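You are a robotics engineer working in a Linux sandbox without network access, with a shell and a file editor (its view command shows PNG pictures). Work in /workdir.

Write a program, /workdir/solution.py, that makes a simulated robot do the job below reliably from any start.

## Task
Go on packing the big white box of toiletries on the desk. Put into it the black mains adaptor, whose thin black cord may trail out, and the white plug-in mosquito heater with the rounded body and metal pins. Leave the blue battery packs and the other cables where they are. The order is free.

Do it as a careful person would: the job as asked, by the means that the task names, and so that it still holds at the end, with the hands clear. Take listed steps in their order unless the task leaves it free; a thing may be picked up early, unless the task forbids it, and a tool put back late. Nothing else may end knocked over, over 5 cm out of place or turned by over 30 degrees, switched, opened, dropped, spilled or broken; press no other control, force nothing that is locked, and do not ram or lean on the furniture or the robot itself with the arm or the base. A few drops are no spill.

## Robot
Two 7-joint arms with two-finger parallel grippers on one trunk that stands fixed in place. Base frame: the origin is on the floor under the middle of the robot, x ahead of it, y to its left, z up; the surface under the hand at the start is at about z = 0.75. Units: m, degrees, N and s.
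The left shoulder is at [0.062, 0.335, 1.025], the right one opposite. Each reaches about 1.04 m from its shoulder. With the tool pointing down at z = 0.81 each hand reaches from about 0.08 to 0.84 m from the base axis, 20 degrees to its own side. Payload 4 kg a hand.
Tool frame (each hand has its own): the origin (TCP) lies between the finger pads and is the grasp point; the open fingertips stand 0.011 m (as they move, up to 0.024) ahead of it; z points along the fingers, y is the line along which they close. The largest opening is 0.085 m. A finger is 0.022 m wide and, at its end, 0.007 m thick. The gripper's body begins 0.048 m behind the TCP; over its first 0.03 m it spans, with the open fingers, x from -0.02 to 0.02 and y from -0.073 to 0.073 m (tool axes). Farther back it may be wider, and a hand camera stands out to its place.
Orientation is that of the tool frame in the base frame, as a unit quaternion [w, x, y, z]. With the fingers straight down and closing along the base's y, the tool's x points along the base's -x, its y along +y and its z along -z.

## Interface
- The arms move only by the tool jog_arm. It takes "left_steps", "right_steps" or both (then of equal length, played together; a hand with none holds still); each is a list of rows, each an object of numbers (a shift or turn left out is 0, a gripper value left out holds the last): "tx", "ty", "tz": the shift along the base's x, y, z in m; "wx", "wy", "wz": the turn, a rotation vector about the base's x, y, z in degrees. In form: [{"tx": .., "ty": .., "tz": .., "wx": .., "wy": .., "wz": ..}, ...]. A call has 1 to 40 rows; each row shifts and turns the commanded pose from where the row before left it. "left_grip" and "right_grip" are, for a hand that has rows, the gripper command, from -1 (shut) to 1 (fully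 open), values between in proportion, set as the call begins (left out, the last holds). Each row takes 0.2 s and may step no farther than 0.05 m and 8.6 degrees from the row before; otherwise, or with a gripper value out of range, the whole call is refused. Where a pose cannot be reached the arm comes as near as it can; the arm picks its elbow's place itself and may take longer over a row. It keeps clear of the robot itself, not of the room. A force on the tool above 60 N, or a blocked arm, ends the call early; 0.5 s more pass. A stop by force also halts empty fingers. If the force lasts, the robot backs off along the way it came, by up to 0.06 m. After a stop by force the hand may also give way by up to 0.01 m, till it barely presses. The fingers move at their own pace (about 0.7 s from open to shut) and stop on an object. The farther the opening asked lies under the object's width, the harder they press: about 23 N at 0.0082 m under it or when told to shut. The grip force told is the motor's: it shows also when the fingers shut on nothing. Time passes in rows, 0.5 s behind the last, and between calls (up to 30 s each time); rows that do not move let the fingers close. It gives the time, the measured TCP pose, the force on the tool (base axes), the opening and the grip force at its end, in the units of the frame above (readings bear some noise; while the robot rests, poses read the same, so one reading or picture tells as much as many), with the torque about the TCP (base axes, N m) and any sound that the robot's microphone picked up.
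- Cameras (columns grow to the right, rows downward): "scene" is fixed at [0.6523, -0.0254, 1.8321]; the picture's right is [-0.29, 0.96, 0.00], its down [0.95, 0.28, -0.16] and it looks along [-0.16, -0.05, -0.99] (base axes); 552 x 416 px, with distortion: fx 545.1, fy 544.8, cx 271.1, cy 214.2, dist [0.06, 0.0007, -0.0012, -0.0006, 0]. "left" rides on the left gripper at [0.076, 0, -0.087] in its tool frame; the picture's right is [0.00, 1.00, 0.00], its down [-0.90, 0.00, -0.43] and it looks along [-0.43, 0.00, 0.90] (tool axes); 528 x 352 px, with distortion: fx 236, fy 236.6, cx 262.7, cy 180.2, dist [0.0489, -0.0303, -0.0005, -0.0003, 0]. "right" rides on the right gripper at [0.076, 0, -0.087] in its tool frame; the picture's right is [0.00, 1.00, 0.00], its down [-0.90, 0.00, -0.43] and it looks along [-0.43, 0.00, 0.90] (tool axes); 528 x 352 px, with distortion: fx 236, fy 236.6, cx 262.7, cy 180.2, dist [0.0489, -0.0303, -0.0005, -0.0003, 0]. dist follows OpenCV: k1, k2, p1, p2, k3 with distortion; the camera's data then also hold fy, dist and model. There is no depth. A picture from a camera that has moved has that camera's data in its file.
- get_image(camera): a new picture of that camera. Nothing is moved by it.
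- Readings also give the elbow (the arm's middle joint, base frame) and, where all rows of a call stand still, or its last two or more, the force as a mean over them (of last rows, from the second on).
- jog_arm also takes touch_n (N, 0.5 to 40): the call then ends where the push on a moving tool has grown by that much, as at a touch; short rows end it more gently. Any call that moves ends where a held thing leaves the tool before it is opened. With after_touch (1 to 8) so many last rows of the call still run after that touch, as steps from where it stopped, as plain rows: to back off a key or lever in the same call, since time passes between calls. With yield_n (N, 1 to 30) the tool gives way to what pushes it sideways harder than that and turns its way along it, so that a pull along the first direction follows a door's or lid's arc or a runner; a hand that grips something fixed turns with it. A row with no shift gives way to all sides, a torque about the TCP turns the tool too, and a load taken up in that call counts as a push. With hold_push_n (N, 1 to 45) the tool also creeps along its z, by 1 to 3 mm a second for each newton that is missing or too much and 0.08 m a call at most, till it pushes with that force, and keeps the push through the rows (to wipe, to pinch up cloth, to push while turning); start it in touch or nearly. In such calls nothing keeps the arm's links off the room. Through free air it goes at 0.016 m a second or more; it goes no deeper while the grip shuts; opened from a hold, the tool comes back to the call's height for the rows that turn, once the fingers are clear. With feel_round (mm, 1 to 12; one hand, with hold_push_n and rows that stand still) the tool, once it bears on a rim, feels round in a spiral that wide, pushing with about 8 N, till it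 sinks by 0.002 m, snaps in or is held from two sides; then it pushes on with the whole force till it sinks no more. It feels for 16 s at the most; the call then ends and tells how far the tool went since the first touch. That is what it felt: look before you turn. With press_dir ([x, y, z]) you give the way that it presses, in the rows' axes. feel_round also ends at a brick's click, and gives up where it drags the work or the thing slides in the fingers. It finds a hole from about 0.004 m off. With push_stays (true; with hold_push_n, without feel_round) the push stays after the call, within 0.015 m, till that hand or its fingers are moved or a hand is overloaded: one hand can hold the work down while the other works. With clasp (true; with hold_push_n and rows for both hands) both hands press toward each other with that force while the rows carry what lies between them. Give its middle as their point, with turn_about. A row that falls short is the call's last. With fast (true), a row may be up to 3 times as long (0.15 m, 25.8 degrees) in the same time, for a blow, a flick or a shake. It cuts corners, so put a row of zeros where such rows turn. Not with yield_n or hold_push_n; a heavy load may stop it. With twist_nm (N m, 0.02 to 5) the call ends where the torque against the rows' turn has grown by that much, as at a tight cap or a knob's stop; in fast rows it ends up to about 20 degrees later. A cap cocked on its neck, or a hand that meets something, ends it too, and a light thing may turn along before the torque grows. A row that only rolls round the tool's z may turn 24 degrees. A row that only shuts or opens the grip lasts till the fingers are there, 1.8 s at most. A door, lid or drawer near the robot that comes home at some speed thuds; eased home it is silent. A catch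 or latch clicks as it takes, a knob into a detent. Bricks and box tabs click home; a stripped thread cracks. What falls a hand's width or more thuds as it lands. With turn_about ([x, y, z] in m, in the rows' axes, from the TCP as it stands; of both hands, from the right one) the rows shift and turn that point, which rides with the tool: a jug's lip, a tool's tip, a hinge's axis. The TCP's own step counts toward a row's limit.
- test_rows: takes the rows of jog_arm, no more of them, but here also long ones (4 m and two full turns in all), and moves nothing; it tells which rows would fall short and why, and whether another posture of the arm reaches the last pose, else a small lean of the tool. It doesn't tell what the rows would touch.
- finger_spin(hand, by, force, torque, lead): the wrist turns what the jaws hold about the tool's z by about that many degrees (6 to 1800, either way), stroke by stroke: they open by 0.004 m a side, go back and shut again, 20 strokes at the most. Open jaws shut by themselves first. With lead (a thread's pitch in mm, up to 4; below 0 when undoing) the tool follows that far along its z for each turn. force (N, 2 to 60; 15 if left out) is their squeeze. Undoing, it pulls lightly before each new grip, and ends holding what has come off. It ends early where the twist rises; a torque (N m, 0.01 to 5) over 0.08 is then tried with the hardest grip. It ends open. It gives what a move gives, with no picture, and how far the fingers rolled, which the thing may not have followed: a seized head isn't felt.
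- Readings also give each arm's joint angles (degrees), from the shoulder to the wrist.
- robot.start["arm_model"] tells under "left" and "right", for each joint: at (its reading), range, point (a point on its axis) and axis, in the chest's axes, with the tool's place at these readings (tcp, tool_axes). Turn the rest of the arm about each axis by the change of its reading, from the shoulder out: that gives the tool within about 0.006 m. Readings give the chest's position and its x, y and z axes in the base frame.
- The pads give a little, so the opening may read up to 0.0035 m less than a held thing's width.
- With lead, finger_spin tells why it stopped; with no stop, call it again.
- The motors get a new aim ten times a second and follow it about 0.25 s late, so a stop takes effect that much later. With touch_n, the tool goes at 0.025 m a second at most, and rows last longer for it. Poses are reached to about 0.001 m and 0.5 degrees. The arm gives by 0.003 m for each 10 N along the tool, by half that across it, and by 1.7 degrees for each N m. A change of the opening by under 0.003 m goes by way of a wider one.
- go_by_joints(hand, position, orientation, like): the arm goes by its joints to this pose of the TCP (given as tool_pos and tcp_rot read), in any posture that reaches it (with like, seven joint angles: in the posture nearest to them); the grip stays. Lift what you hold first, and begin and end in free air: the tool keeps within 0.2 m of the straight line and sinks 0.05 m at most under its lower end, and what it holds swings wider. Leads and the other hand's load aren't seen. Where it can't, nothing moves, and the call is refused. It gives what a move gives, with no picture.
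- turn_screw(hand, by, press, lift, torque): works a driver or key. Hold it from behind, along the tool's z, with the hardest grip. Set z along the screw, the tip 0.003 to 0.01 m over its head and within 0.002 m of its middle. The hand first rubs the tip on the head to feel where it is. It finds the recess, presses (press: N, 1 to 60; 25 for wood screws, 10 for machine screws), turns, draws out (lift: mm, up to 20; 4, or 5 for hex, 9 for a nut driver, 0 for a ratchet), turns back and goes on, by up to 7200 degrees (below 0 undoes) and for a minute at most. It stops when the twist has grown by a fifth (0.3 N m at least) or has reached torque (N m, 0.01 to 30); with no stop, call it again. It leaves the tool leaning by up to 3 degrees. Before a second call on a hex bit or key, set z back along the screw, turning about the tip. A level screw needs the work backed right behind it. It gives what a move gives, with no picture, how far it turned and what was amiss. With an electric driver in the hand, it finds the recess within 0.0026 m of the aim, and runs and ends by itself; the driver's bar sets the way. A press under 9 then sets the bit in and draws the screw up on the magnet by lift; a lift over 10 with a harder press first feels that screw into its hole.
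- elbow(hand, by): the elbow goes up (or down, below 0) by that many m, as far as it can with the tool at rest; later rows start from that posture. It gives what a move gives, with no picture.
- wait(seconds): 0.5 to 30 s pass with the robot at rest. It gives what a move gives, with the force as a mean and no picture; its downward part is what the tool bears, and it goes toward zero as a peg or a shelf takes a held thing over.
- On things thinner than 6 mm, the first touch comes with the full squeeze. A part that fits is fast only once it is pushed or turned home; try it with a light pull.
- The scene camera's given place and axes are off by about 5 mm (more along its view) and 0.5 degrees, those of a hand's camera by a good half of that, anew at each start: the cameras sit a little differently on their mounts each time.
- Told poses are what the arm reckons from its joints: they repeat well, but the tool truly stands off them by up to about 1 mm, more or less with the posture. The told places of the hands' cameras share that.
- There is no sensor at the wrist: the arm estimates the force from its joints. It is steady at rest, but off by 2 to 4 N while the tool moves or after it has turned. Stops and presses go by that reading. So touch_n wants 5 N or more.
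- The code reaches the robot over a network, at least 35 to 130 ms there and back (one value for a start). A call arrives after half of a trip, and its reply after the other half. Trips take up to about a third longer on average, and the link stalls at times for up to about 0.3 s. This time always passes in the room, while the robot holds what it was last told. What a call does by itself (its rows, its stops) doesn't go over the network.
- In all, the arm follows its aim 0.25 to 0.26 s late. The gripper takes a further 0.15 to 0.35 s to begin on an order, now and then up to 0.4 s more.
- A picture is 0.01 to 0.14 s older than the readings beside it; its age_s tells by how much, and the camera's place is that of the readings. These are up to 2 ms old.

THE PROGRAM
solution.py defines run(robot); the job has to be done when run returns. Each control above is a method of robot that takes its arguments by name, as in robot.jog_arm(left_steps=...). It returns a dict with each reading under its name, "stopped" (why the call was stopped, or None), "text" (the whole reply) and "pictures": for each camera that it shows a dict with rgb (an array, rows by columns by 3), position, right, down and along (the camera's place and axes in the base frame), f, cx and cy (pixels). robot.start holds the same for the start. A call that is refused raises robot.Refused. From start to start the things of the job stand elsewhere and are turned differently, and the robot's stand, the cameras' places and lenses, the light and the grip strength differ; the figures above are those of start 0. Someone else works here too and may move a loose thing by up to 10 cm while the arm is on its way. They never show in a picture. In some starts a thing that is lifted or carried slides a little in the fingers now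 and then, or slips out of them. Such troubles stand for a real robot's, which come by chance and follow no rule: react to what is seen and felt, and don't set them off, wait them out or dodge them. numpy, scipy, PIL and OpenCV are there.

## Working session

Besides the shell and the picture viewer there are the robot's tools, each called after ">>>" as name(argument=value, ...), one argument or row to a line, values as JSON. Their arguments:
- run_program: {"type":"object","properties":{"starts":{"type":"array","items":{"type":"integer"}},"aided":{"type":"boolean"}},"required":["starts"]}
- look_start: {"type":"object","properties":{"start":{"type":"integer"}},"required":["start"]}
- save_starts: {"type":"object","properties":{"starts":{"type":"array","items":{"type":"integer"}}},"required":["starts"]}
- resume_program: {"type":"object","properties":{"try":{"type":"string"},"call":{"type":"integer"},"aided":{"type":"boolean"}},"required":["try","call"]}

Start 0 reads:
time_s: 0.0
left_tool_pos: [0.35, 0.1381, 1.1677]
left_tcp_rot: [0.0, 0.0, 1.0, 0.0]
left_force: [0.0, 0.0, 0.0]
left_ft_torque: [0.0, 0.0, 0.0]
left_width: 0.0851
left_grip_force: 0.0
left_joint angles: [25.8, 5.1, -8.4, 78.9, 0.7, 96.1, 145.9]
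left_elbow: [0.0951, 0.3189, 1.444]
right_tool_pos: [0.4037, -0.2195, 1.1778]
right_tcp_rot: [0.001, -0.001, 1.0, 0.0]
right_force: [0.0, 0.0, 0.0]
right_ft_torque: [0.0, 0.0, 0.0]
right_width: 0.0851
right_grip_force: 0.1
right_joint angles: [-30.8, 15.4, -66.9, 73.7, 14.5, 99.8, 147.3]
right_elbow: [0.1469, -0.392, 1.432]
chest position: [-0.0, -0.0002, 1.025]
chest axes: [[1.0, 0.0, 0.0], [0.0, 1.0, 0.0], [0.0, 0.0, 1.0]]
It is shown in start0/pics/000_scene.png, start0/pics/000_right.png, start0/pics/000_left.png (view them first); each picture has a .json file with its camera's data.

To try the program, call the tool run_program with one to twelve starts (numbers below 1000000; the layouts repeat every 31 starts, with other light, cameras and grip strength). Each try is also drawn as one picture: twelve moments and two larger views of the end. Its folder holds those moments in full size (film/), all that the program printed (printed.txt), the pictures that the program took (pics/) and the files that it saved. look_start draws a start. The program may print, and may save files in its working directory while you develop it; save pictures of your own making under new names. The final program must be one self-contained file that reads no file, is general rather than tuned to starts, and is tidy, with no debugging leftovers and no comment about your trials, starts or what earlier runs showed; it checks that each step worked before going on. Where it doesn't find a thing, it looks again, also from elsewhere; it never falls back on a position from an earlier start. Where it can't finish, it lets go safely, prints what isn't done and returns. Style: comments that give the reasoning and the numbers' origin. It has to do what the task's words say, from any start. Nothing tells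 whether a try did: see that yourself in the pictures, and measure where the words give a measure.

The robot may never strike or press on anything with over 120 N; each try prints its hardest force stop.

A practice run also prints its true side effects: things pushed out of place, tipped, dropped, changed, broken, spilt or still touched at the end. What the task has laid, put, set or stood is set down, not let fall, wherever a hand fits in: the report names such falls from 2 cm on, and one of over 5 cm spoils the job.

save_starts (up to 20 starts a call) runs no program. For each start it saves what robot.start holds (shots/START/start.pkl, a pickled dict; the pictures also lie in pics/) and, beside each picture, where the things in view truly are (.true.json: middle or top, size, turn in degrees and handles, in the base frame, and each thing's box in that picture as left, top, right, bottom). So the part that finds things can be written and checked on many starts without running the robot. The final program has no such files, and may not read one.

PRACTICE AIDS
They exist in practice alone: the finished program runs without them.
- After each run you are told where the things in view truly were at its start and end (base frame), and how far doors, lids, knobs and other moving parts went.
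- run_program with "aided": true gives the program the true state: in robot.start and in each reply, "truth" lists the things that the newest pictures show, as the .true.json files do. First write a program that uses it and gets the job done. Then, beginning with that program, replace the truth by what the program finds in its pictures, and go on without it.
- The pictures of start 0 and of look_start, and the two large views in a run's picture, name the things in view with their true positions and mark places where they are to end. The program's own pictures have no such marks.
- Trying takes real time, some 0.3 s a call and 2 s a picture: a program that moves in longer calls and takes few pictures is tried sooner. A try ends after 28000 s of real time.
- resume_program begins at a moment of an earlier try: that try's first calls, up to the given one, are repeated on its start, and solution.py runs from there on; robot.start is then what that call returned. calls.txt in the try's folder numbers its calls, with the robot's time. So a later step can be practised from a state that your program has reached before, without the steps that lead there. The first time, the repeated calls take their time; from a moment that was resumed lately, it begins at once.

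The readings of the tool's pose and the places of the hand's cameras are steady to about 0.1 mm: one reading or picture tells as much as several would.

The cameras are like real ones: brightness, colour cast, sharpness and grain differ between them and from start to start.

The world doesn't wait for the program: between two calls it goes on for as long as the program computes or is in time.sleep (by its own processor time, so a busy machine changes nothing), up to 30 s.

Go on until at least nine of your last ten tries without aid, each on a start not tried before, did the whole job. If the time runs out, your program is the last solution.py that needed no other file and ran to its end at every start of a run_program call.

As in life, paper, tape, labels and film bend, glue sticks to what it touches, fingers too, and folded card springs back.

```bash
cd /workdir; ls -laR . | head -50; cat start0/pics/*.json; nproc; free -g; python3 -c "import cv2, scipy, numpy; print(cv2.__version__, scipy.__version__, numpy.__version__)"; python3 --version; pip list 2>/dev/null
```

```text
.:
total 16
drwxr-xr-x  4 agent agent 4096 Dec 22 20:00 .
drwxr-xr-x 22 root  root  4096 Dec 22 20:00 ..
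drwxr-xr-x  2 agent agent 4096 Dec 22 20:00 pics
drwxr-xr-x  3 agent agent 4096 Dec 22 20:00 start0

./pics:
total 8
drwxr-xr-x 2 agent agent 4096 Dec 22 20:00 .
drwxr-xr-x 4 agent agent 4096 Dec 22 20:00 ..

./start0:
total 12
drwxr-xr-x 3 agent agent 4096 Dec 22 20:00 .
drwxr-xr-x 4 agent agent 4096 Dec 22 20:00 ..
drwxr-xr-x 2 agent agent 4096 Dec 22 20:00 pics

./start0/pics:
total 880
drwxr-xr-x 2 agent agent   4096 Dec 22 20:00 .
drwxr-xr-x 3 agent agent   4096 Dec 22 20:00 ..
-rw-r--r-- 1 agent agent    273 Jan  1  1970 000_left.json
-rw-r--r-- 1 agent agent 260305 Jan  1  1970 000_left.png
-rw-r--r-- 1 agent agent    274 Jan  1  1970 000_right.json
-rw-r--r-- 1 agent agent 284354 Jan  1  1970 000_right.png
-rw-r--r-- 1 agent agent    275 Jan  1  1970 000_scene.json
-rw-r--r-- 1 agent agent 328581 Jan  1  1970 000_scene.png
{"position": [0.2737, 0.138, 1.2546], "right": [-0.0013, 1.0, -0.0003], "down": [0.902, 0.0014, 0.4316], "along": [0.4316, 0.0004, -0.902], "f": 236.0, "cx": 262.7, "cy": 180.2, "fy": 236.6, "dist": [0.0489, -0.0303, -0.0005, -0.0003, 0], "model": "radial", "age_s": 0.108}{"position": [0.328, -0.2199, 1.2645], "right": [-0.0025, 1.0, -0.0003], "down": [0.901, 0.0024, 0.4338], "along": [0.4338, 0.0009, -0.901], "f": 236.0, "cx": 262.7, "cy": 180.2, "fy": 236.6, "dist": [0.0489, -0.0303, -0.0005, -0.0003, 0], "model": "radial", "age_s": 0.114}{"position": [0.6523, -0.0254, 1.8321], "right": [-0.2861, 0.9582, 0.0], "down": [0.9452, 0.2822, -0.1644], "along": [-0.1575, -0.047, -0.9864], "f": 545.1, "cx": 271.1, "cy": 214.2, "fy": 544.8, "dist": [0.06, 0.0007, -0.0012, -0.0006, 0], "model": "radial", "age_s": 0.125}2
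               total        used        free      shared  buff/cache   available
Mem:               3           0           3           0           0           3
Swap:              0           0           0
4.12.0 1.16.1 2.3.5
Python 3.13.15
```

View /workdir/start0/pics/000_scene.png

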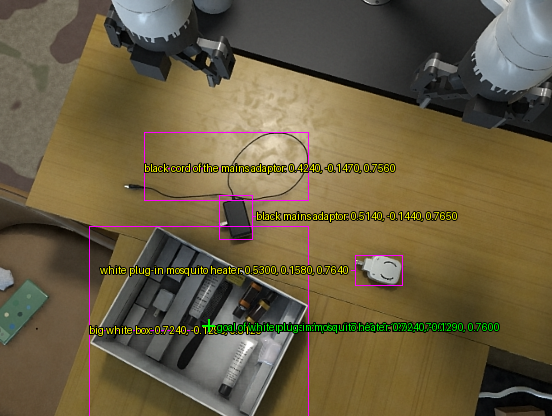

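View /workdir/start0/pics/000_right.png

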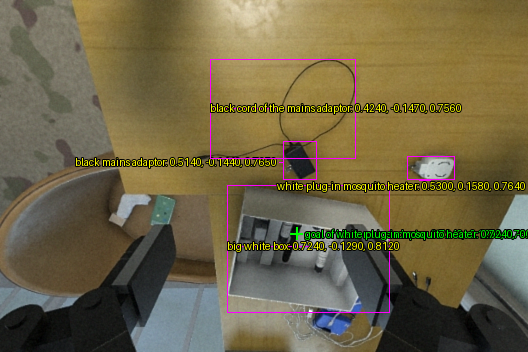

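View /workdir/start0/pics/000_left.png

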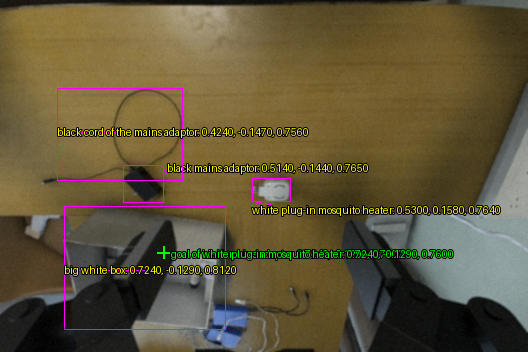

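>>> save_starts(
  starts=[0,1,2,3,4,5,6,7,8,9,10,11,12,13,14,15,16,17,18,19],
)

```text
shots/0: start.pkl, pics/000_scene.true.json, pics/000_right.true.json, pics/000_left.true.json
shots/1: start.pkl, pics/000_scene.true.json, pics/000_right.true.json, pics/000_left.true.json
shots/2: start.pkl, pics/000_scene.true.json, pics/000_right.true.json, pics/000_left.true.json
shots/3: start.pkl, pics/000_scene.true.json, pics/000_right.true.json, pics/000_left.true.json
shots/4: start.pkl, pics/000_scene.true.json, pics/000_right.true.json, pics/000_left.true.json
shots/5: start.pkl, pics/000_scene.true.json, pics/000_right.true.json, pics/000_left.true.json
shots/6: start.pkl, pics/000_scene.true.json, pics/000_right.true.json, pics/000_left.true.json
shots/7: start.pkl, pics/000_scene.true.json, pics/000_right.true.json, pics/000_left.true.json
shots/8: start.pkl, pics/000_scene.true.json, pics/000_right.true.json, pics/000_left.true.json
shots/9: start.pkl, pics/000_scene.true.json, pics/000_right.true.json, pics/000_left.true.json
shots/10: start.pkl, pics/000_scene.true.json, pics/000_right.true.json, pics/000_left.true.json
shots/11: start.pkl, pics/000_scene.true.json, pics/000_right.true.json, pics/000_left.true.json
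shots/12: start.pkl, pics/000_scene.true.json, pics/000_right.true.json, pics/000_left.true.json
shots/13: start.pkl, pics/000_scene.true.json, pics/000_right.true.json, pics/000_left.true.json
shots/14: start.pkl, pics/000_scene.true.json, pics/000_right.true.json, pics/000_left.true.json
shots/15: start.pkl, pics/000_scene.true.json, pics/000_right.true.json, pics/000_left.true.json
shots/16: start.pkl, pics/000_scene.true.json, pics/000_right.true.json, pics/000_left.true.json
shots/17: start.pkl, pics/000_scene.true.json, pics/000_right.true.json, pics/000_left.true.json
shots/18: start.pkl, pics/000_scene.true.json, pics/000_right.true.json, pics/000_left.true.json
shots/19: start.pkl, pics/000_scene.true.json, pics/000_right.true.json, pics/000_left.true.json
```

```bash
cd /workdir; ls -R shots/0; cat shots/0/pics/000_scene.true.json; echo; cat shots/0/pics/000_right.true.json; echo; python3 -c "
import pickle
d=pickle.load(open('shots/0/start.pkl','rb'))
for k,v in d.items():
    if k=='pictures':
        for c,p in v.items(): print(c,{a:(b if a!='rgb' else b.shape) for a,b in p.items()})
    else: print(k,repr(v))
"
```

```text
shots/0:
pics
start.pkl

shots/0/pics:
000_left.json
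000_left.png
000_left.true.json
000_right.json
000_right.png
000_right.true.json
000_scene.json
000_scene.png
000_scene.true.json
{"time_s": 0.0, "things": [{"name": "black mains adaptor", "centre": [0.514, -0.144, 0.765], "size": [0.03, 0.086, 0.059], "yaw": -92.0, "tilt": 90, "foot_top_z": [0.75, 0.78], "box": [219, 195, 252, 239]}, {"name": "big white box", "centre": [0.724, -0.129, 0.812], "size": [0.303, 0.228, 0.125], "yaw": 79.0, "tilt": 0, "foot_top_z": [0.75, 0.875], "box": [89, 226, 308, 430]}, {"name": "white plug-in mosquito heater", "centre": [0.53, 0.158, 0.764], "size": [0.028, 0.051, 0.088], "yaw": -90.0, "tilt": 90, "foot_top_z": [0.75, 0.778], "box": [355, 255, 402, 285]}, {"name": "black cord of the mains adaptor", "centre": [0.424, -0.147, 0.756], "corners": [[0.508, -0.334, 0.754], [0.375, -0.032, 0.751], [0.316, -0.086, 0.752], [0.508, -0.334, 0.754]], "top_z": 0.782, "box": [144, 132, 308, 200]}]}
{"time_s": 0.0, "things": [{"name": "black mains adaptor", "centre": [0.514, -0.144, 0.765], "size": [0.03, 0.086, 0.059], "yaw": -92.0, "tilt": 90, "foot_top_z": [0.75, 0.78], "box": [283, 141, 316, 179]}, {"name": "big white box", "centre": [0.724, -0.129, 0.812], "size": [0.303, 0.228, 0.125], "yaw": 79.0, "tilt": 0, "foot_top_z": [0.75, 0.875], "box": [227, 185, 389, 312]}, {"name": "white plug-in mosquito heater", "centre": [0.53, 0.158, 0.764], "size": [0.028, 0.051, 0.088], "yaw": -90.0, "tilt": 90, "foot_top_z": [0.75, 0.778], "box": [407, 156, 454, 179]}, {"name": "black cord of the mains adaptor", "centre": [0.424, -0.147, 0.756], "corners": [[0.508, -0.334, 0.754], [0.375, -0.032, 0.751], [0.316, -0.086, 0.752], [0.508, -0.334, 0.754]], "top_z": 0.782, "box": [210, 59, 355, 158]}]}
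stopped None
text 'time_s: 0.0\nleft_tool_pos: [0.35, 0.1381, 1.1677]\nleft_tcp_rot: [0.0, 0.0, 1.0, 0.0]\nleft_force: [0.0, 0.0, 0.0]\nleft_ft_torque: [0.0, 0.0, 0.0]\nleft_width: 0.0851\nleft_grip_force: 0.0\nleft_joint angles: [25.8, 5.1, -8.4, 78.9, 0.7, 96.1, 145.9]\nleft_elbow: [0.0951, 0.3189, 1.444]\nright_tool_pos: [0.4037, -0.2195, 1.1778]\nright_tcp_rot: [0.001, -0.001, 1.0, 0.0]\nright_force: [0.0, 0.0, 0.0]\nright_ft_torque: [0.0, 0.0, 0.0]\nright_width: 0.0851\nright_grip_force: 0.1\nright_joint angles: [-30.8, 15.4, -66.9, 73.7, 14.5, 99.8, 147.3]\nright_elbow: [0.1469, -0.392, 1.432]\nchest position: [-0.0, -0.0002, 1.025]\nchest axes: [[1.0, 0.0, 0.0], [0.0, 1.0, 0.0], [0.0, 0.0, 1.0]]'
time_s 0.0
left_tool_pos [0.35, 0.1381, 1.1677]
left_tcp_rot [0.0, 0.0, 1.0, 0.0]
left_force [0.0, 0.0, 0.0]
left_ft_torque [0.0, 0.0, 0.0]
left_width 0.0851
left_grip_force 0.0
left_joint angles [25.8, 5.1, -8.4, 78.9, 0.7, 96.1, 145.9]
left_elbow [0.0951, 0.3189, 1.444]
right_tool_pos [0.4037, -0.2195, 1.1778]
right_tcp_rot [0.001, -0.001, 1.0, 0.0]
right_force [0.0, 0.0, 0.0]
right_ft_torque [0.0, 0.0, 0.0]
right_width 0.0851
right_grip_force 0.1
right_joint angles [-30.8, 15.4, -66.9, 73.7, 14.5, 99.8, 147.3]
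right_elbow [0.1469, -0.392, 1.432]
chest position [-0.0, -0.0002, 1.025]
chest axes [[1.0, 0.0, 0.0], [0.0, 1.0, 0.0], [0.0, 0.0, 1.0]]
scene {'position': array([ 0.6523, -0.0254,  1.8321]), 'right': array([-0.2861,  0.9582,  0.    ]), 'down': array([ 0.9452,  0.2822, -0.1644]), 'along': array([-0.1575, -0.047 , -0.9864]), 'f': 545.1, 'cx': 271.1, 'cy': 214.2, 'fy': 544.8, 'dist': array([ 0.06  ,  0.0007, -0.0012, -0.0006,  0.    ]), 'model': 'radial', 'age_s': 0.125, 'rgb': (416, 552, 3)}
right {'position': array([ 0.328 , -0.2199,  1.2645]), 'right': array([-2.5e-03,  1.0e+00, -3.0e-04]), 'down': array([0.901 , 0.0024, 0.4338]), 'along': array([ 4.338e-01,  9.000e-04, -9.010e-01]), 'f': 236.0, 'cx': 262.7, 'cy': 180.2, 'fy': 236.6, 'dist': array([ 0.0489, -0.0303, -0.0005, -0.0003,  0.    ]), 'model': 'radial', 'age_s': 0.114, 'rgb': (352, 528, 3)}
left {'position': array([0.2737, 0.138 , 1.2546]), 'right': array([-1.3e-03,  1.0e+00, -3.0e-04]), 'down': array([0.902 , 0.0014, 0.4316]), 'along': array([ 4.316e-01,  4.000e-04, -9.020e-01]), 'f': 236.0, 'cx': 262.7, 'cy': 180.2, 'fy': 236.6, 'dist': array([ 0.0489, -0.0303, -0.0005, -0.0003,  0.    ]), 'model': 'radial', 'age_s': 0.108, 'rgb': (352, 528, 3)}
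arm_model {'left': {'at': [25.83, 5.08, -8.36, 78.95, 0.71, 96.05, 145.91], 'range': [[-175.0, 175.0], [-126.0, 126.0], [-175.0, 175.0], [2.0, 145.0], [-175.0, 175.0], [-117.0, 117.0], [-175.0, 175.0]], 'point': [[0.06, 0.33, -0.1284], [0.0623, 0.3348, 0.0], [0.0819, 0.3325, 0.2096], [0.095, 0.3191, 0.4192], [0.2632, 0.1977, 0.4412], [0.3503, 0.1385, 0.4523], [0.3501, 0.1383, 0.2849]], 'axis': [[0.0, 0.0, -1.0], [0.4356, 0.9001, 0.0], [0.0796, -0.0385, 0.9961], [0.5614, 0.8275, -0.0129], [0.8237, -0.5572, 0.1051], [0.5603, 0.8283, -0.0006], [-0.0006, -0.0003, -1.0]], 'slides': [False, False, False, False, False, False, False], 'tcp': [0.35, 0.1383, 0.1428], 'tool_axes': [[-1.0, -0.0002, 0.0006], [-0.0002, 1.0, -0.0003], [-0.0006, -0.0003, -1.0]]}, 'right': {'at': [-30.8, 15.42, -66.86, 73.66, 14.45, 99.76, 147.29], 'range': [[-175.0, 175.0], [-126.0, 126.0], [-175.0, 175.0], [2.0, 145.0], [-175.0, 175.0], [-117.0, 117.0], [-175.0, 175.0]], 'point': [[0.06, -0.33, -0.1284], [0.0573, -0.3346, 0.0], [0.102, -0.3687, 0.2028], [0.1465, -0.3923, 0.4072], [0.3156, -0.2761, 0.4444], [0.4033, -0.2194, 0.4625], [0.4035, -0.2194, 0.295]], 'axis': [[0.0, 0.0, 1.0], [0.5121, 0.8589, 0.0], [-0.2284, 0.1362, -0.964], [-0.5602, 0.7915, 0.2445], [-0.8284, -0.5335, -0.1709], [-0.5412, 0.8409, -0.0014], [-0.0019, 0.0004, 1.0]], 'slides': [False, False, False, False, False, False, False], 'tcp': [0.4038, -0.2194, 0.153], 'tool_axes': [[-1.0, -0.001, -0.0019], [-0.001, 1.0, -0.0004], [0.0019, -0.0004, -1.0]]}}
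```

```bash
cd /workdir; mkdir -p dev; cat > dev/sheet.py <<'E'
import cv2,sys,numpy as np
def sheet(files,out,cols=3,scale=1):
    ims=[cv2.imread(f) for f in files]
    ims=[cv2.resize(i,None,fx=scale,fy=scale,interpolation=cv2.INTER_CUBIC) for i in ims]
    h=max(i.shape[0] for i in ims);w=max(i.shape[1] for i in ims)
    rows=(len(ims)+cols-1)//cols
    S=np.zeros((rows*h,cols*w,3),np.uint8)
    for k,i in enumerate(ims):
        cv2.putText(i,files[k][-40:],(3,12),0,0.4,(0,0,255),1)
        S[k//cols*h:k//cols*h+i.shape[0],k%cols*w:k%cols*w+i.shape[1]]=i
    cv2.imwrite(out,S)
if __name__=='__main__':
    sheet(sys.argv[4:],sys.argv[1],int(sys.argv[2]),float(sys.argv[3]))
E
python3 dev/sheet.py dev/s1.png 3 1 shots/{0,1,2,3,4,5,6,7,8}/pics/000_scene.png
python3 dev/sheet.py dev/s2.png 3 1 shots/{9,10,11,12,13,14,15,16,17}/pics/000_scene.png
python3 - <<'E'
import json,pickle
for s in range(20):
    T={}
    for c in ['scene','left','right']:
        for t in json.load(open(f'shots/{s}/pics/000_{c}.true.json'))['things']: T[t['name']]=t
    d=pickle.load(open(f'shots/{s}/start.pkl','rb'))
    print(s,d['left_tool_pos'],d['right_tool_pos'],d['scene']['position'],d['chest position'])
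    for n,t in T.items():
        if 'cord' in n: continue
        print('   ',n[:22],t['centre'],t.get('size'),t.get('yaw'),t.get('tilt'),t.get('foot_top_z'))
E
```

```text
Traceback (most recent call last):
  File "<stdin>", line 7, in <module>
KeyError: 'scene'
```

View /workdir/dev/s1.png

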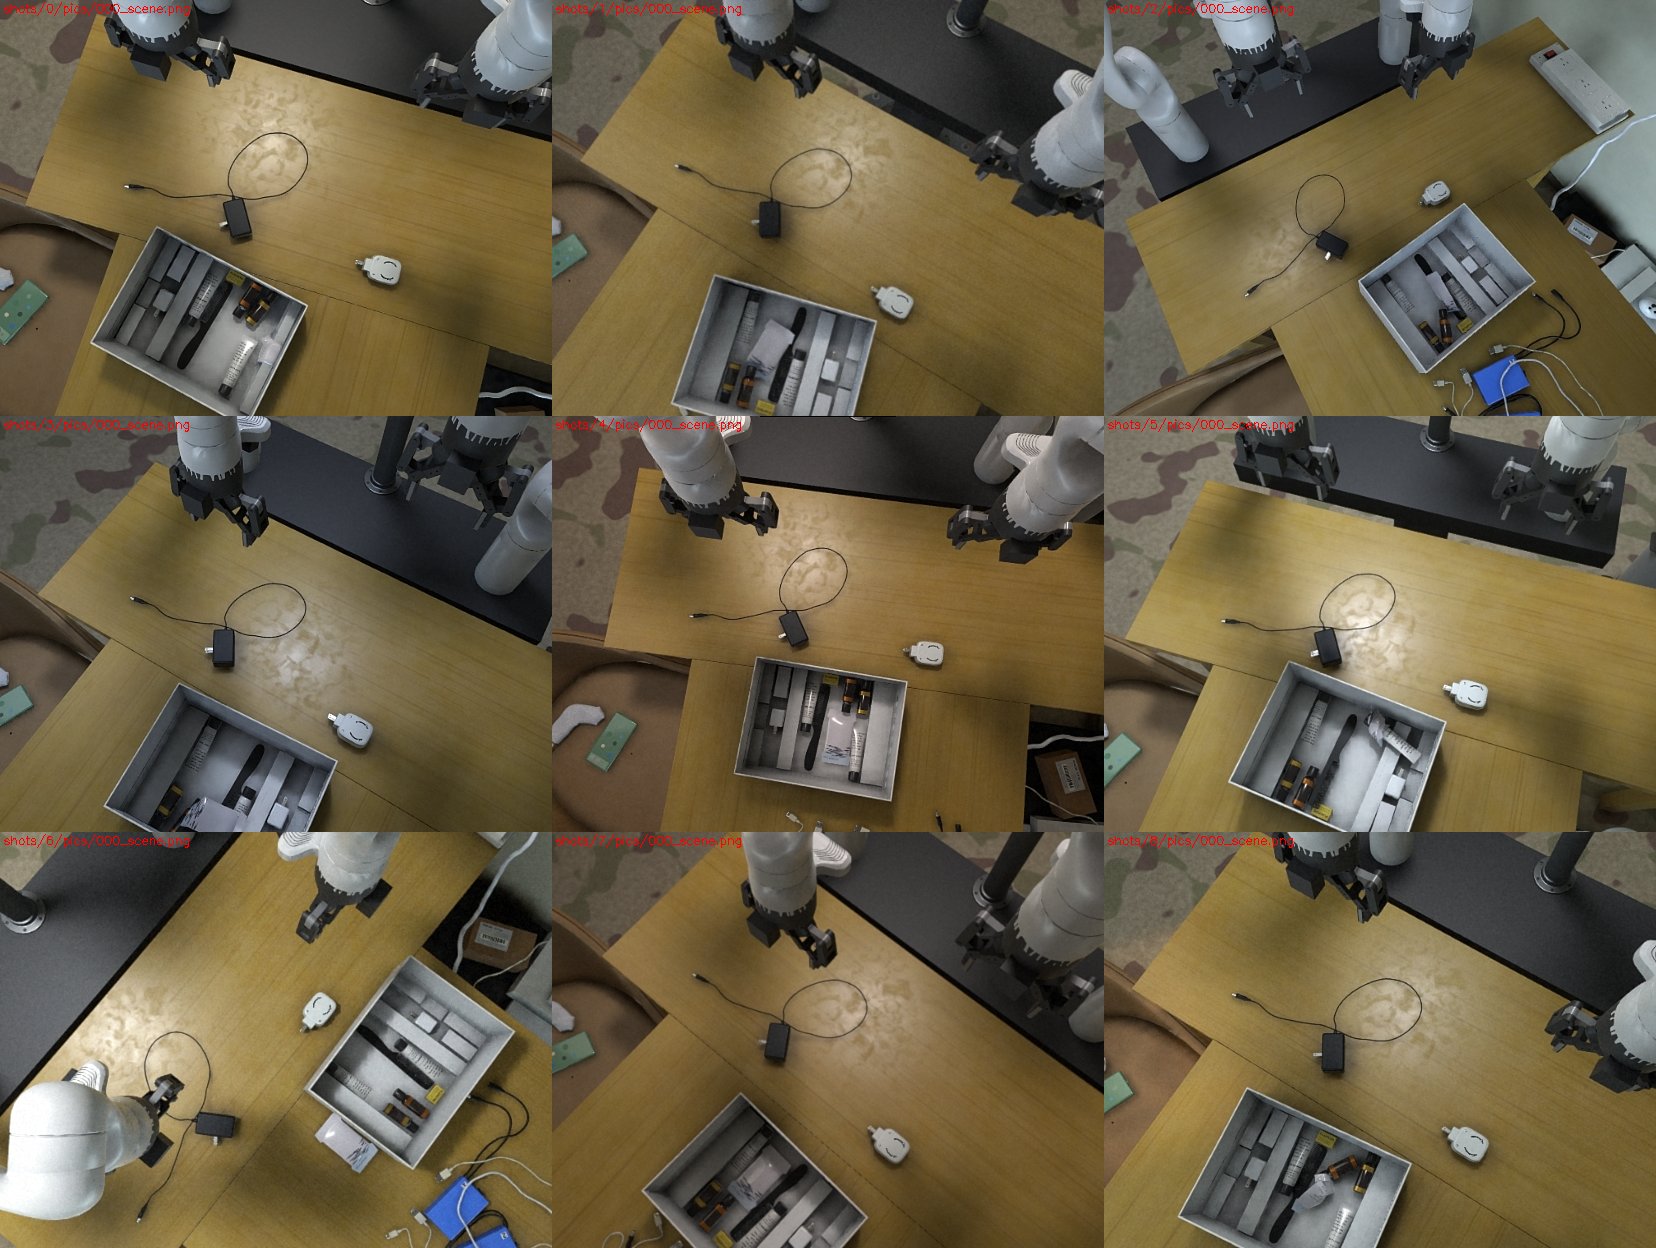

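View /workdir/dev/s2.png

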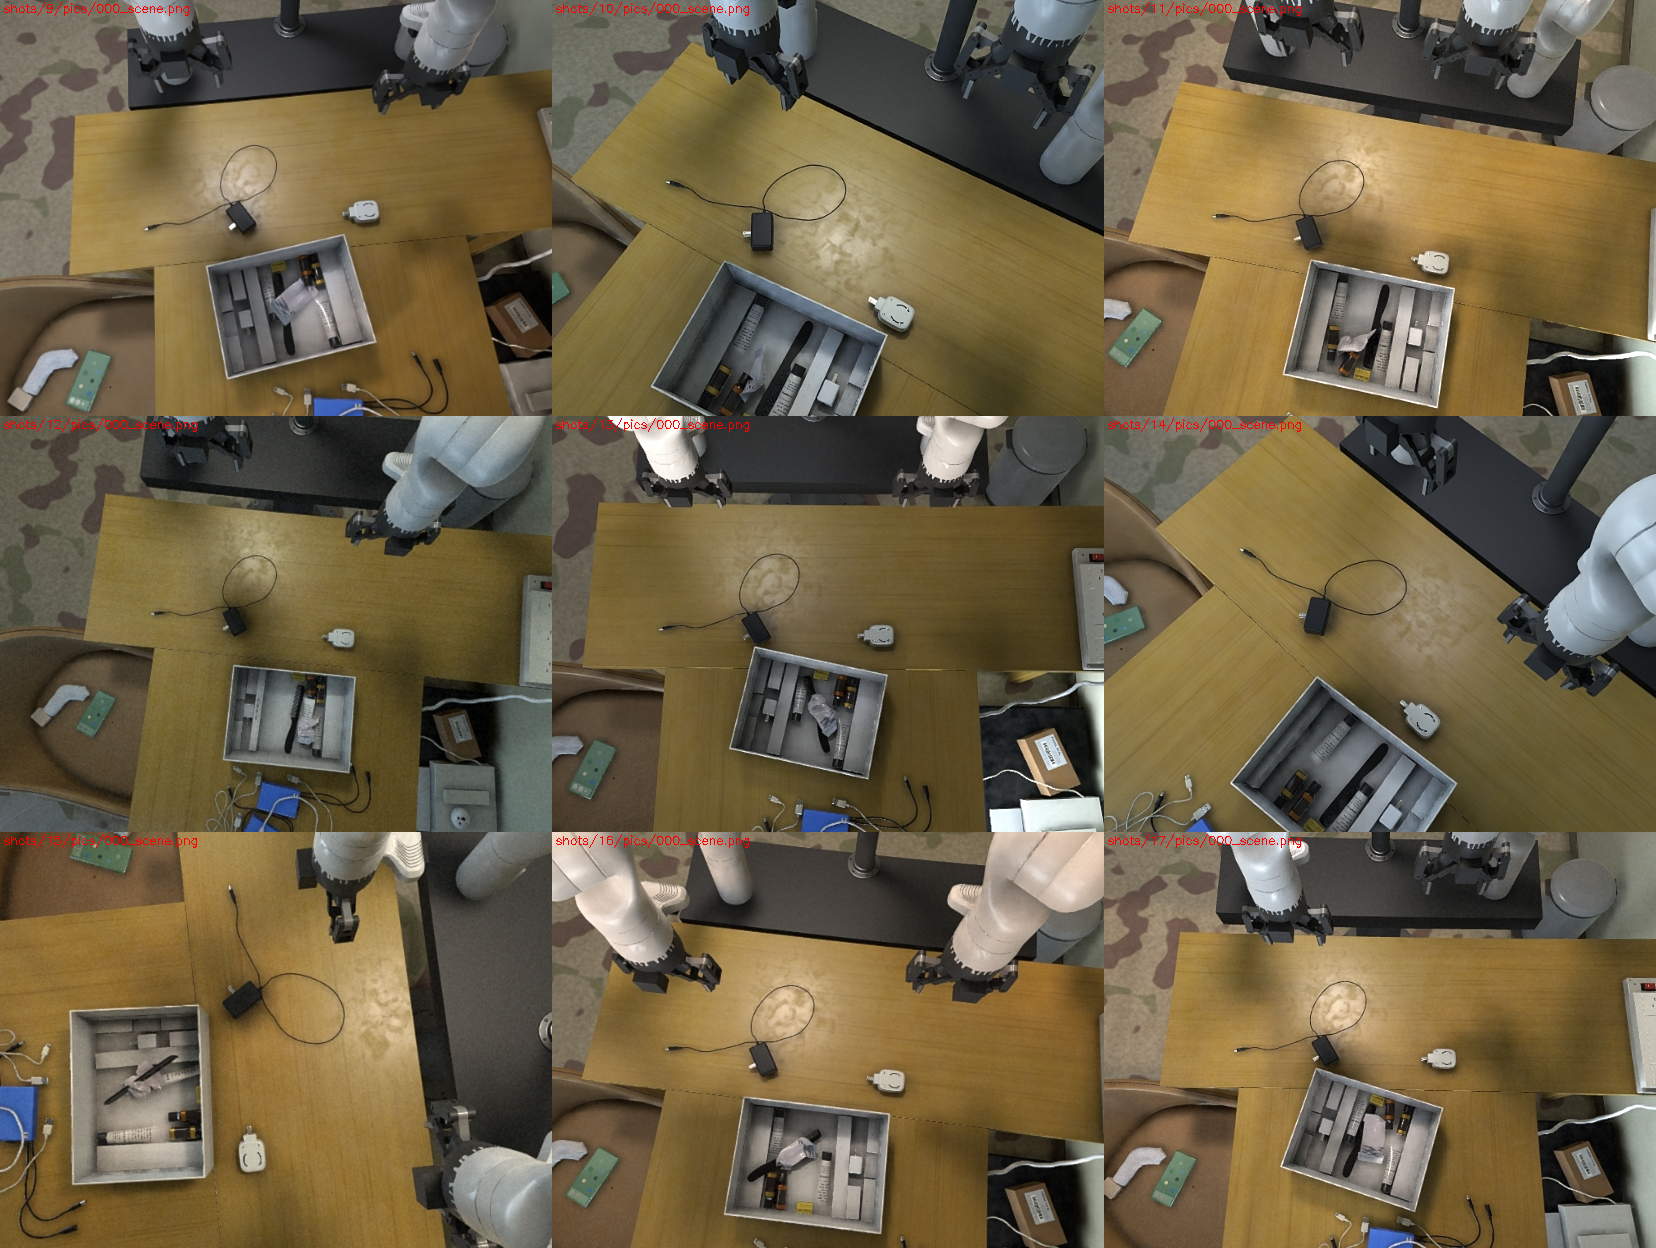

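```bash
cd /workdir; python3 - <<'E'
import json,pickle
for s in range(20):
    T={}
    for c in ['scene','left','right']:
        for t in json.load(open(f'shots/{s}/pics/000_{c}.true.json'))['things']: T[t['name']]=t
    d=pickle.load(open(f'shots/{s}/start.pkl','rb'))
    p=d['pictures']
    print(s,d['left_tool_pos'],d['right_tool_pos'],p['scene']['position'],p['scene']['f'],p['left']['f'],p['right']['f'],p['scene']['rgb'].shape,p['left']['rgb'].shape,d['chest position'])
    for n,t in T.items():
        if 'cord' in n: continue
        print('   ',n[:22],t['centre'],t.get('size'),t.get('yaw'),t.get('tilt'),t.get('foot_top_z'))
E
```

```text
0 [0.35, 0.1381, 1.1677] [0.4037, -0.2195, 1.1778] [ 0.6523 -0.0254  1.8321] 545.1 236.0 236.0 (416, 552, 3) (352, 528, 3) [-0.0, -0.0002, 1.025]
    black mains adaptor [0.514, -0.144, 0.765] [0.03, 0.086, 0.059] -92.0 90 [0.75, 0.78]
    big white box [0.724, -0.129, 0.812] [0.303, 0.228, 0.125] 79.0 0 [0.75, 0.875]
    white plug-in mosquito [0.53, 0.158, 0.764] [0.028, 0.051, 0.088] -90.0 90 [0.75, 0.778]
1 [0.4175, 0.1926, 1.1613] [0.4271, -0.1706, 1.1294] [0.6814 0.0701 1.7893] 508.0 236.0 236.0 (416, 552, 3) (352, 528, 3) [-0.0, -0.0001, 1.0248]
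    black mains adaptor [0.564, -0.144, 0.765] [0.03, 0.086, 0.059] -92.0 90 [0.75, 0.78]
    big white box [0.785, 0.029, 0.812] [0.303, 0.228, 0.125] -75.0 0 [0.75, 0.875]
    white plug-in mosquito [0.58, 0.158, 0.764] [0.028, 0.051, 0.088] -90.0 90 [0.75, 0.778]
    barrel plug of the mai [0.562, -0.353, 0.754] [0.009, 0.009, 0.04] -169.0 90 [0.75, 0.759]
2 [0.4264, 0.1722, 1.0871] [0.3567, -0.1193, 1.1545] [ 0.8164 -0.1945  1.7174] 400.0 236.0 236.0 (416, 552, 3) (352, 528, 3) [0.0, 0.0, 1.0248]
    black mains adaptor [0.514, -0.144, 0.765] [0.03, 0.086, 0.059] -92.0 90 [0.75, 0.78]
    big white box [0.745, 0.031, 0.812] [0.303, 0.228, 0.125] -84.0 0 [0.75, 0.875]
    white plug-in mosquito [0.53, 0.158, 0.764] [0.028, 0.051, 0.088] -90.0 90 [0.75, 0.778]
    white carton of cotton [0.66, 0.156, 0.762] [0.026, 0.075, 0.019] -84.0 0 [0.753, 0.772]
    flat white carton of f [0.725, 0.163, 0.758] [0.026, 0.053, 0.01] -84.0 0 [0.753, 0.763]
    white usb charger [0.723, 0.127, 0.766] [0.026, 0.028, 0.052] 5.0 90 [0.753, 0.779]
3 [0.3297, 0.1809, 1.1893] [0.45, -0.0933, 1.0968] [0.8102 0.2038 1.7287] 514.0 236.0 236.0 (416, 552, 3) (352, 528, 3) [-0.0, 0.0001, 1.0247]
    black mains adaptor [0.514, -0.094, 0.765] [0.03, 0.086, 0.059] -92.0 90 [0.75, 0.78]
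    big white box [0.745, 0.076, 0.812] [0.303, 0.228, 0.125] -86.0 0 [0.75, 0.875]
    white plug-in mosquito [0.53, 0.208, 0.764] [0.028, 0.051, 0.088] -90.0 90 [0.75, 0.778]
    cap of the body lotion [0.655, -0.015, 0.767] [0.023, 0.023, 0.017] -85.0 83 [0.754, 0.779]
    barrel plug of the mai [0.512, -0.303, 0.754] [0.009, 0.009, 0.04] -169.0 90 [0.75, 0.759]
    white tube of body lot [0.707, -0.01, 0.76] [0.032, 0.022, 0.105] -85.0 83 [0.742, 0.778]
4 [0.4065, 0.2151, 1.1357] [0.4286, -0.1646, 1.1513] [ 6.582e-01 -1.100e-03  1.782e+00] 460.8 236.0 236.0 (416, 552, 3) (352, 528, 3) [0.0, -0.0, 1.0248]
    black mains adaptor [0.514, -0.094, 0.765] [0.03, 0.086, 0.059] -92.0 90 [0.75, 0.78]
    big white box [0.713, 0.007, 0.812] [0.303, 0.228, 0.125] 88.0 0 [0.75, 0.875]
    white plug-in mosquito [0.53, 0.208, 0.764] [0.028, 0.051, 0.088] -90.0 90 [0.75, 0.778]
    barrel plug of the mai [0.512, -0.303, 0.754] [0.009, 0.009, 0.04] -169.0 90 [0.75, 0.759]
    cap of the toner bottl [0.617, 0.091, 0.765] [0.02, 0.02, 0.018] -92.0 90 [0.755, 0.775]
    white carton of cotton [0.635, -0.091, 0.765] [0.028, 0.066, 0.025] 88.0 0 [0.753, 0.778]
    white carton of thread [0.642, -0.125, 0.762] [0.026, 0.086, 0.019] 88.0 0 [0.753, 0.772]
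5 [0.4055, 0.2173, 1.1209] [0.4336, -0.1516, 1.1015] [0.8908 0.1183 1.7459] 502.7 236.0 236.0 (416, 552, 3) (352, 528, 3) [-0.0, -0.0, 1.0248]
    black mains adaptor [0.564, -0.094, 0.765] [0.03, 0.086, 0.059] -92.0 90 [0.75, 0.78]
    big white box [0.772, 0.017, 0.812] [0.303, 0.228, 0.125] -96.0 0 [0.75, 0.875]
    white plug-in mosquito [0.58, 0.208, 0.764] [0.028, 0.051, 0.088] -90.0 90 [0.75, 0.778]
    barrel plug of the mai [0.562, -0.303, 0.754] [0.009, 0.009, 0.04] -169.0 90 [0.75, 0.759]
    cap of the body lotion [0.667, -0.057, 0.767] [0.023, 0.023, 0.017] -95.0 83 [0.754, 0.779]
6 [0.4595, 0.2881, 1.0937] [0.4482, -0.103, 1.0662] [0.5457 0.0425 1.8107] 526.4 236.0 236.0 (416, 552, 3) (352, 528, 3) [0.0001, 0.0, 1.0246]
    black mains adaptor [0.514, -0.094, 0.765] [0.03, 0.086, 0.059] -92.0 90 [0.75, 0.78]
    big white box [0.714, 0.233, 0.812] [0.303, 0.228, 0.125] -88.0 0 [0.75, 0.875]
    white plug-in mosquito [0.53, 0.208, 0.764] [0.028, 0.051, 0.088] -90.0 90 [0.75, 0.778]
    barrel plug of the mai [0.512, -0.303, 0.754] [0.009, 0.009, 0.04] -169.0 90 [0.75, 0.759]
    white carton of cotton [0.639, 0.365, 0.762] [0.026, 0.075, 0.019] -88.0 0 [0.753, 0.772]
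    cap of the body lotion [0.62, 0.146, 0.767] [0.023, 0.023, 0.017] -87.0 83 [0.754, 0.779]
    cap of the shampoo tub [0.698, 0.266, 0.767] [0.023, 0.023, 0.017] -89.0 83 [0.754, 0.779]
    white usb charger [0.7, 0.33, 0.766] [0.026, 0.028, 0.052] 1.0 90 [0.753, 0.779]
    white tube of body lot [0.673, 0.149, 0.76] [0.032, 0.022, 0.105] -87.0 83 [0.742, 0.778]
    slim white toothbrush  [0.714, 0.299, 0.762] [0.03, 0.216, 0.019] -88.0 0 [0.753, 0.772]
    black comb [0.704, 0.244, 0.755] [0.024, 0.188, 0.004] -92.0 0 [0.753, 0.757]
    flat white carton of f [0.704, 0.367, 0.758] [0.026, 0.053, 0.01] -88.0 0 [0.753, 0.763]
    white tube of shampoo [0.755, 0.268, 0.76] [0.032, 0.022, 0.113] -89.0 83 [0.742, 0.778]
    pale pouch with a show [0.736, 0.05, 0.756] None None None None
7 [0.353, 0.1303, 1.1914] [0.4394, -0.1357, 1.095] [0.6668 0.1082 1.7711] 508.8 236.0 236.0 (416, 552, 3) (352, 528, 3) [-0.0, 0.0, 1.0249]
    black mains adaptor [0.514, -0.144, 0.765] [0.03, 0.086, 0.059] -92.0 90 [0.75, 0.78]
    big white box [0.765, 0.047, 0.812] [0.303, 0.228, 0.125] -94.0 0 [0.75, 0.875]
    white plug-in mosquito [0.53, 0.158, 0.764] [0.028, 0.051, 0.088] -90.0 90 [0.75, 0.778]
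    cap of the body lotion [0.663, -0.031, 0.767] [0.023, 0.023, 0.017] -93.0 83 [0.754, 0.779]
    barrel plug of the mai [0.512, -0.353, 0.754] [0.009, 0.009, 0.04] -169.0 90 [0.75, 0.759]
    white tube of body lot [0.716, -0.033, 0.76] [0.032, 0.022, 0.105] -93.0 83 [0.742, 0.778]
8 [0.4276, 0.1692, 1.1466] [0.4074, -0.2134, 1.1558] [0.7007 0.0343 1.8092] 563.1 236.0 236.0 (416, 552, 3) (352, 528, 3) [-0.0001, 0.0, 1.0248]
    black mains adaptor [0.514, -0.194, 0.765] [0.03, 0.086, 0.059] -92.0 90 [0.75, 0.78]
    big white box [0.754, -0.089, 0.812] [0.303, 0.228, 0.125] 97.0 0 [0.75, 0.875]
    white plug-in mosquito [0.53, 0.108, 0.764] [0.028, 0.051, 0.088] -90.0 90 [0.75, 0.778]
9 [0.4348, 0.1492, 1.0876] [0.3989, -0.2291, 1.1651] [ 0.8266 -0.1315  1.7695] 428.4 236.0 236.0 (416, 552, 3) (352, 528, 3) [0.0001, 0.0003, 1.0247]
    black mains adaptor [0.514, -0.194, 0.765] [0.03, 0.086, 0.059] -92.0 90 [0.75, 0.78]
    big white box [0.74, -0.095, 0.812] [0.303, 0.228, 0.125] 97.0 0 [0.75, 0.875]
    white plug-in mosquito [0.53, 0.108, 0.764] [0.028, 0.051, 0.088] -90.0 90 [0.75, 0.778]
    cap of the toner bottl [0.631, -0.021, 0.765] [0.02, 0.02, 0.018] -83.0 90 [0.755, 0.775]
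    brown bottle of toner [0.663, -0.017, 0.765] [0.024, 0.024, 0.066] -83.0 90 [0.753, 0.777]
    brown bottle of hair o [0.656, -0.043, 0.766] [0.024, 0.024, 0.066] 92.0 88 [0.749, 0.784]
10 [0.3367, 0.1681, 1.1788] [0.4381, -0.14, 1.126] [0.7932 0.1689 1.7133] 522.6 236.0 236.0 (416, 552, 3) (352, 528, 3) [0.0, -0.0001, 1.025]
    black mains adaptor [0.514, -0.144, 0.765] [0.03, 0.086, 0.059] -92.0 90 [0.75, 0.78]
    big white box [0.724, 0.034, 0.812] [0.303, 0.228, 0.125] -85.0 0 [0.75, 0.875]
    white plug-in mosquito [0.53, 0.158, 0.764] [0.028, 0.051, 0.088] -90.0 90 [0.75, 0.778]
    cap of the body lotion [0.635, -0.058, 0.767] [0.023, 0.023, 0.017] -84.0 83 [0.754, 0.779]
    barrel plug of the mai [0.512, -0.353, 0.754] [0.009, 0.009, 0.04] -169.0 90 [0.75, 0.759]
    white tube of body lot [0.687, -0.053, 0.76] [0.032, 0.022, 0.105] -84.0 83 [0.742, 0.778]
11 [0.3537, 0.1282, 1.1775] [0.361, -0.1049, 1.1829] [0.734  0.055  1.7462] 421.5 236.0 236.0 (416, 552, 3) (352, 528, 3) [-0.0, 0.0, 1.0247]
    black mains adaptor [0.564, -0.144, 0.765] [0.03, 0.086, 0.059] -92.0 90 [0.75, 0.78]
    big white box [0.753, 0.053, 0.812] [0.303, 0.228, 0.125] -91.0 0 [0.75, 0.875]
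    white plug-in mosquito [0.58, 0.158, 0.764] [0.028, 0.051, 0.088] -90.0 90 [0.75, 0.778]
12 [0.4307, 0.1611, 1.1261] [0.3417, -0.1567, 1.1881] [ 0.6861 -0.0123  1.805 ] 370.9 236.0 236.0 (416, 552, 3) (352, 528, 3) [-0.0001, 0.0, 1.0249]
    black mains adaptor [0.564, -0.144, 0.765] [0.03, 0.086, 0.059] -92.0 90 [0.75, 0.78]
    big white box [0.798, 0.04, 0.812] [0.303, 0.228, 0.125] 90.0 0 [0.75, 0.875]
    white plug-in mosquito [0.58, 0.158, 0.764] [0.028, 0.051, 0.088] -90.0 90 [0.75, 0.778]
13 [0.4012, 0.224, 1.1374] [0.4107, -0.2072, 1.1459] [0.869  0.0258 2.1187] 563.1 236.0 236.0 (416, 552, 3) (352, 528, 3) [0.0002, 0.0, 1.0249]
    black mains adaptor [0.564, -0.144, 0.765] [0.03, 0.086, 0.059] -92.0 90 [0.75, 0.78]
    big white box [0.772, 0.002, 0.812] [0.303, 0.228, 0.125] 78.0 0 [0.75, 0.875]
    white plug-in mosquito [0.58, 0.158, 0.764] [0.028, 0.051, 0.088] -90.0 90 [0.75, 0.778]
    barrel plug of the mai [0.562, -0.353, 0.754] [0.009, 0.009, 0.04] -169.0 90 [0.75, 0.759]
14 [0.4189, 0.1891, 1.1096] [0.3589, -0.1102, 1.1804] [0.6889 0.1529 1.7565] 503.2 236.0 236.0 (416, 552, 3) (352, 528, 3) [0.0001, 0.0001, 1.0248]
    black mains adaptor [0.514, -0.194, 0.765] [0.03, 0.086, 0.059] -92.0 90 [0.75, 0.78]
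    big white box [0.714, 0.094, 0.813] [0.303, 0.228, 0.125] -84.0 0 [0.75, 0.877]
    white plug-in mosquito [0.53, 0.108, 0.764] [0.028, 0.051, 0.088] -90.0 90 [0.75, 0.778]
    white carton of cotton [0.63, 0.221, 0.763] [0.026, 0.075, 0.019] -84.0 0 [0.753, 0.772]
    cap of the body lotion [0.625, 0.016, 0.768] [0.023, 0.023, 0.017] -89.0 83 [0.755, 0.78]
    white usb charger [0.693, 0.191, 0.766] [0.026, 0.028, 0.052] 95.0 90 [0.753, 0.779]
    cap of the shampoo tub [0.696, 0.127, 0.767] [0.023, 0.023, 0.017] -85.0 83 [0.755, 0.78]
    flat white carton of f [0.695, 0.227, 0.758] [0.026, 0.053, 0.01] -84.0 0 [0.753, 0.763]
15 [0.3444, 0.1514, 1.1884] [0.4139, -0.2024, 1.1018] [0.5188 0.0441 1.7868] 518.0 236.0 236.0 (416, 552, 3) (352, 528, 3) [0.0, -0.0, 1.0248]
    black mains adaptor [0.564, -0.144, 0.765] [0.03, 0.086, 0.059] -92.0 90 [0.75, 0.78]
    big white box [0.762, 0.027, 0.812] [0.303, 0.228, 0.125] 86.0 0 [0.75, 0.875]
    white plug-in mosquito [0.58, 0.158, 0.764] [0.028, 0.051, 0.088] -90.0 90 [0.75, 0.778]
    barrel plug of the mai [0.562, -0.353, 0.754] [0.009, 0.009, 0.04] -169.0 90 [0.75, 0.759]
    white carton of thread [0.687, -0.102, 0.762] [0.026, 0.086, 0.019] 86.0 0 [0.753, 0.772]
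    white carton of cotton [0.681, -0.07, 0.765] [0.028, 0.066, 0.025] 88.0 0 [0.753, 0.778]
16 [0.4362, 0.1472, 1.1197] [0.4648, -0.2816, 1.0946] [ 0.7053 -0.0169  1.7577] 421.9 236.0 236.0 (416, 552, 3) (352, 528, 3) [0.0, 0.0001, 1.0248]
    black mains adaptor [0.514, -0.194, 0.765] [0.03, 0.086, 0.059] -92.0 90 [0.75, 0.78]
    big white box [0.731, -0.042, 0.812] [0.303, 0.228, 0.125] -90.0 0 [0.75, 0.875]
    white plug-in mosquito [0.53, 0.108, 0.764] [0.028, 0.051, 0.088] -90.0 90 [0.75, 0.778]
    barrel plug of the mai [0.512, -0.403, 0.754] [0.009, 0.009, 0.04] -169.0 90 [0.75, 0.759]
    cap of the body lotion [0.635, -0.127, 0.767] [0.023, 0.023, 0.017] -89.0 83 [0.754, 0.779]
    white carton of cotton [0.659, 0.091, 0.762] [0.026, 0.075, 0.019] -90.0 0 [0.753, 0.772]
    white tube of body lot [0.688, -0.126, 0.76] [0.032, 0.022, 0.105] -89.0 83 [0.742, 0.778]
    broad white shoe cloth [0.733, -0.165, 0.762] [0.048, 0.216, 0.019] -90.0 0 [0.753, 0.772]
17 [0.3535, 0.1285, 1.1624] [0.4325, -0.1557, 1.1156] [ 0.7968 -0.0049  1.7941] 413.8 236.0 236.0 (416, 552, 3) (352, 528, 3) [0.0, -0.0001, 1.0248]
    black mains adaptor [0.564, -0.144, 0.765] [0.03, 0.086, 0.059] -92.0 90 [0.75, 0.78]
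    big white box [0.781, -0.028, 0.812] [0.303, 0.228, 0.125] 73.0 0 [0.75, 0.875]
    white plug-in mosquito [0.58, 0.158, 0.764] [0.028, 0.051, 0.088] -90.0 90 [0.75, 0.778]
    white carton of thread [0.679, -0.137, 0.762] [0.026, 0.086, 0.019] 73.0 0 [0.753, 0.772]
    barrel plug of the mai [0.562, -0.353, 0.754] [0.009, 0.009, 0.04] -169.0 90 [0.75, 0.759]
    white carton of cotton [0.681, -0.103, 0.765] [0.028, 0.066, 0.025] 73.0 0 [0.753, 0.778]
18 [0.4142, 0.2001, 1.1624] [0.4412, -0.1298, 1.0943] [ 0.8324 -0.0915  1.7732] 411.3 236.0 236.0 (416, 552, 3) (352, 528, 3) [-0.0, -0.0001, 1.0246]
    black mains adaptor [0.514, -0.094, 0.765] [0.03, 0.086, 0.059] -92.0 90 [0.75, 0.78]
    big white box [0.724, -0.06, 0.812] [0.303, 0.228, 0.125] -97.0 0 [0.75, 0.875]
    white plug-in mosquito [0.53, 0.208, 0.764] [0.028, 0.051, 0.088] -90.0 90 [0.75, 0.778]
    cap of the body lotion [0.618, -0.132, 0.767] [0.023, 0.023, 0.017] -96.0 83 [0.754, 0.779]
    barrel plug of the mai [0.512, -0.303, 0.754] [0.009, 0.009, 0.04] -169.0 90 [0.75, 0.759]
    white tube of body lot [0.671, -0.138, 0.76] [0.032, 0.022, 0.105] -96.0 83 [0.742, 0.778]
    broad white shoe cloth [0.712, -0.182, 0.762] [0.048, 0.216, 0.019] -97.0 0 [0.753, 0.772]
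    cap of the shampoo tub [0.713, -0.034, 0.767] [0.023, 0.023, 0.017] -94.0 83 [0.754, 0.779]
    black comb [0.715, -0.053, 0.755] [0.024, 0.188, 0.004] -103.0 0 [0.753, 0.757]
19 [0.4341, 0.1504, 1.1469] [0.3373, -0.1675, 1.1728] [ 0.7605 -0.2248  1.7019] 413.8 236.0 236.0 (416, 552, 3) (352, 528, 3) [-0.0, 0.0, 1.0248]
    black mains adaptor [0.514, -0.194, 0.765] [0.03, 0.086, 0.059] -92.0 90 [0.75, 0.78]
    big white box [0.715, -0.004, 0.812] [0.303, 0.228, 0.125] -90.0 0 [0.75, 0.875]
    white plug-in mosquito [0.53, 0.108, 0.764] [0.028, 0.051, 0.088] -90.0 90 [0.75, 0.778]
    white carton of cotton [0.645, 0.13, 0.762] [0.026, 0.075, 0.019] -90.0 0 [0.753, 0.772]
```

>>> save_starts(
  starts=[20,21,22,23,24,25,26,27,28,29,30,31,32,33,34,35,36,37,38,39],
)

```text
shots/20: start.pkl, pics/000_scene.true.json, pics/000_right.true.json, pics/000_left.true.json
shots/21: start.pkl, pics/000_scene.true.json, pics/000_right.true.json, pics/000_left.true.json
shots/22: start.pkl, pics/000_scene.true.json, pics/000_right.true.json, pics/000_left.true.json
shots/23: start.pkl, pics/000_scene.true.json, pics/000_right.true.json, pics/000_left.true.json
shots/24: start.pkl, pics/000_scene.true.json, pics/000_right.true.json, pics/000_left.true.json
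shots/25: start.pkl, pics/000_scene.true.json, pics/000_right.true.json, pics/000_left.true.json
shots/26: start.pkl, pics/000_scene.true.json, pics/000_right.true.json, pics/000_left.true.json
shots/27: start.pkl, pics/000_scene.true.json, pics/000_right.true.json, pics/000_left.true.json
shots/28: start.pkl, pics/000_scene.true.json, pics/000_right.true.json, pics/000_left.true.json
shots/29: start.pkl, pics/000_scene.true.json, pics/000_right.true.json, pics/000_left.true.json
start 30: the simulator could not run this start; take another
shots/31: start.pkl, pics/000_scene.true.json, pics/000_right.true.json, pics/000_left.true.json
shots/32: start.pkl, pics/000_scene.true.json, pics/000_right.true.json, pics/000_left.true.json
shots/33: start.pkl, pics/000_scene.true.json, pics/000_right.true.json, pics/000_left.true.json
shots/34: start.pkl, pics/000_scene.true.json, pics/000_right.true.json, pics/000_left.true.json
shots/35: start.pkl, pics/000_scene.true.json, pics/000_right.true.json, pics/000_left.true.json
shots/36: start.pkl, pics/000_scene.true.json, pics/000_right.true.json, pics/000_left.true.json
shots/37: start.pkl, pics/000_scene.true.json, pics/000_right.true.json, pics/000_left.true.json
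shots/38: start.pkl, pics/000_scene.true.json, pics/000_right.true.json, pics/000_left.true.json
shots/39: start.pkl, pics/000_scene.true.json, pics/000_right.true.json, pics/000_left.true.json
```

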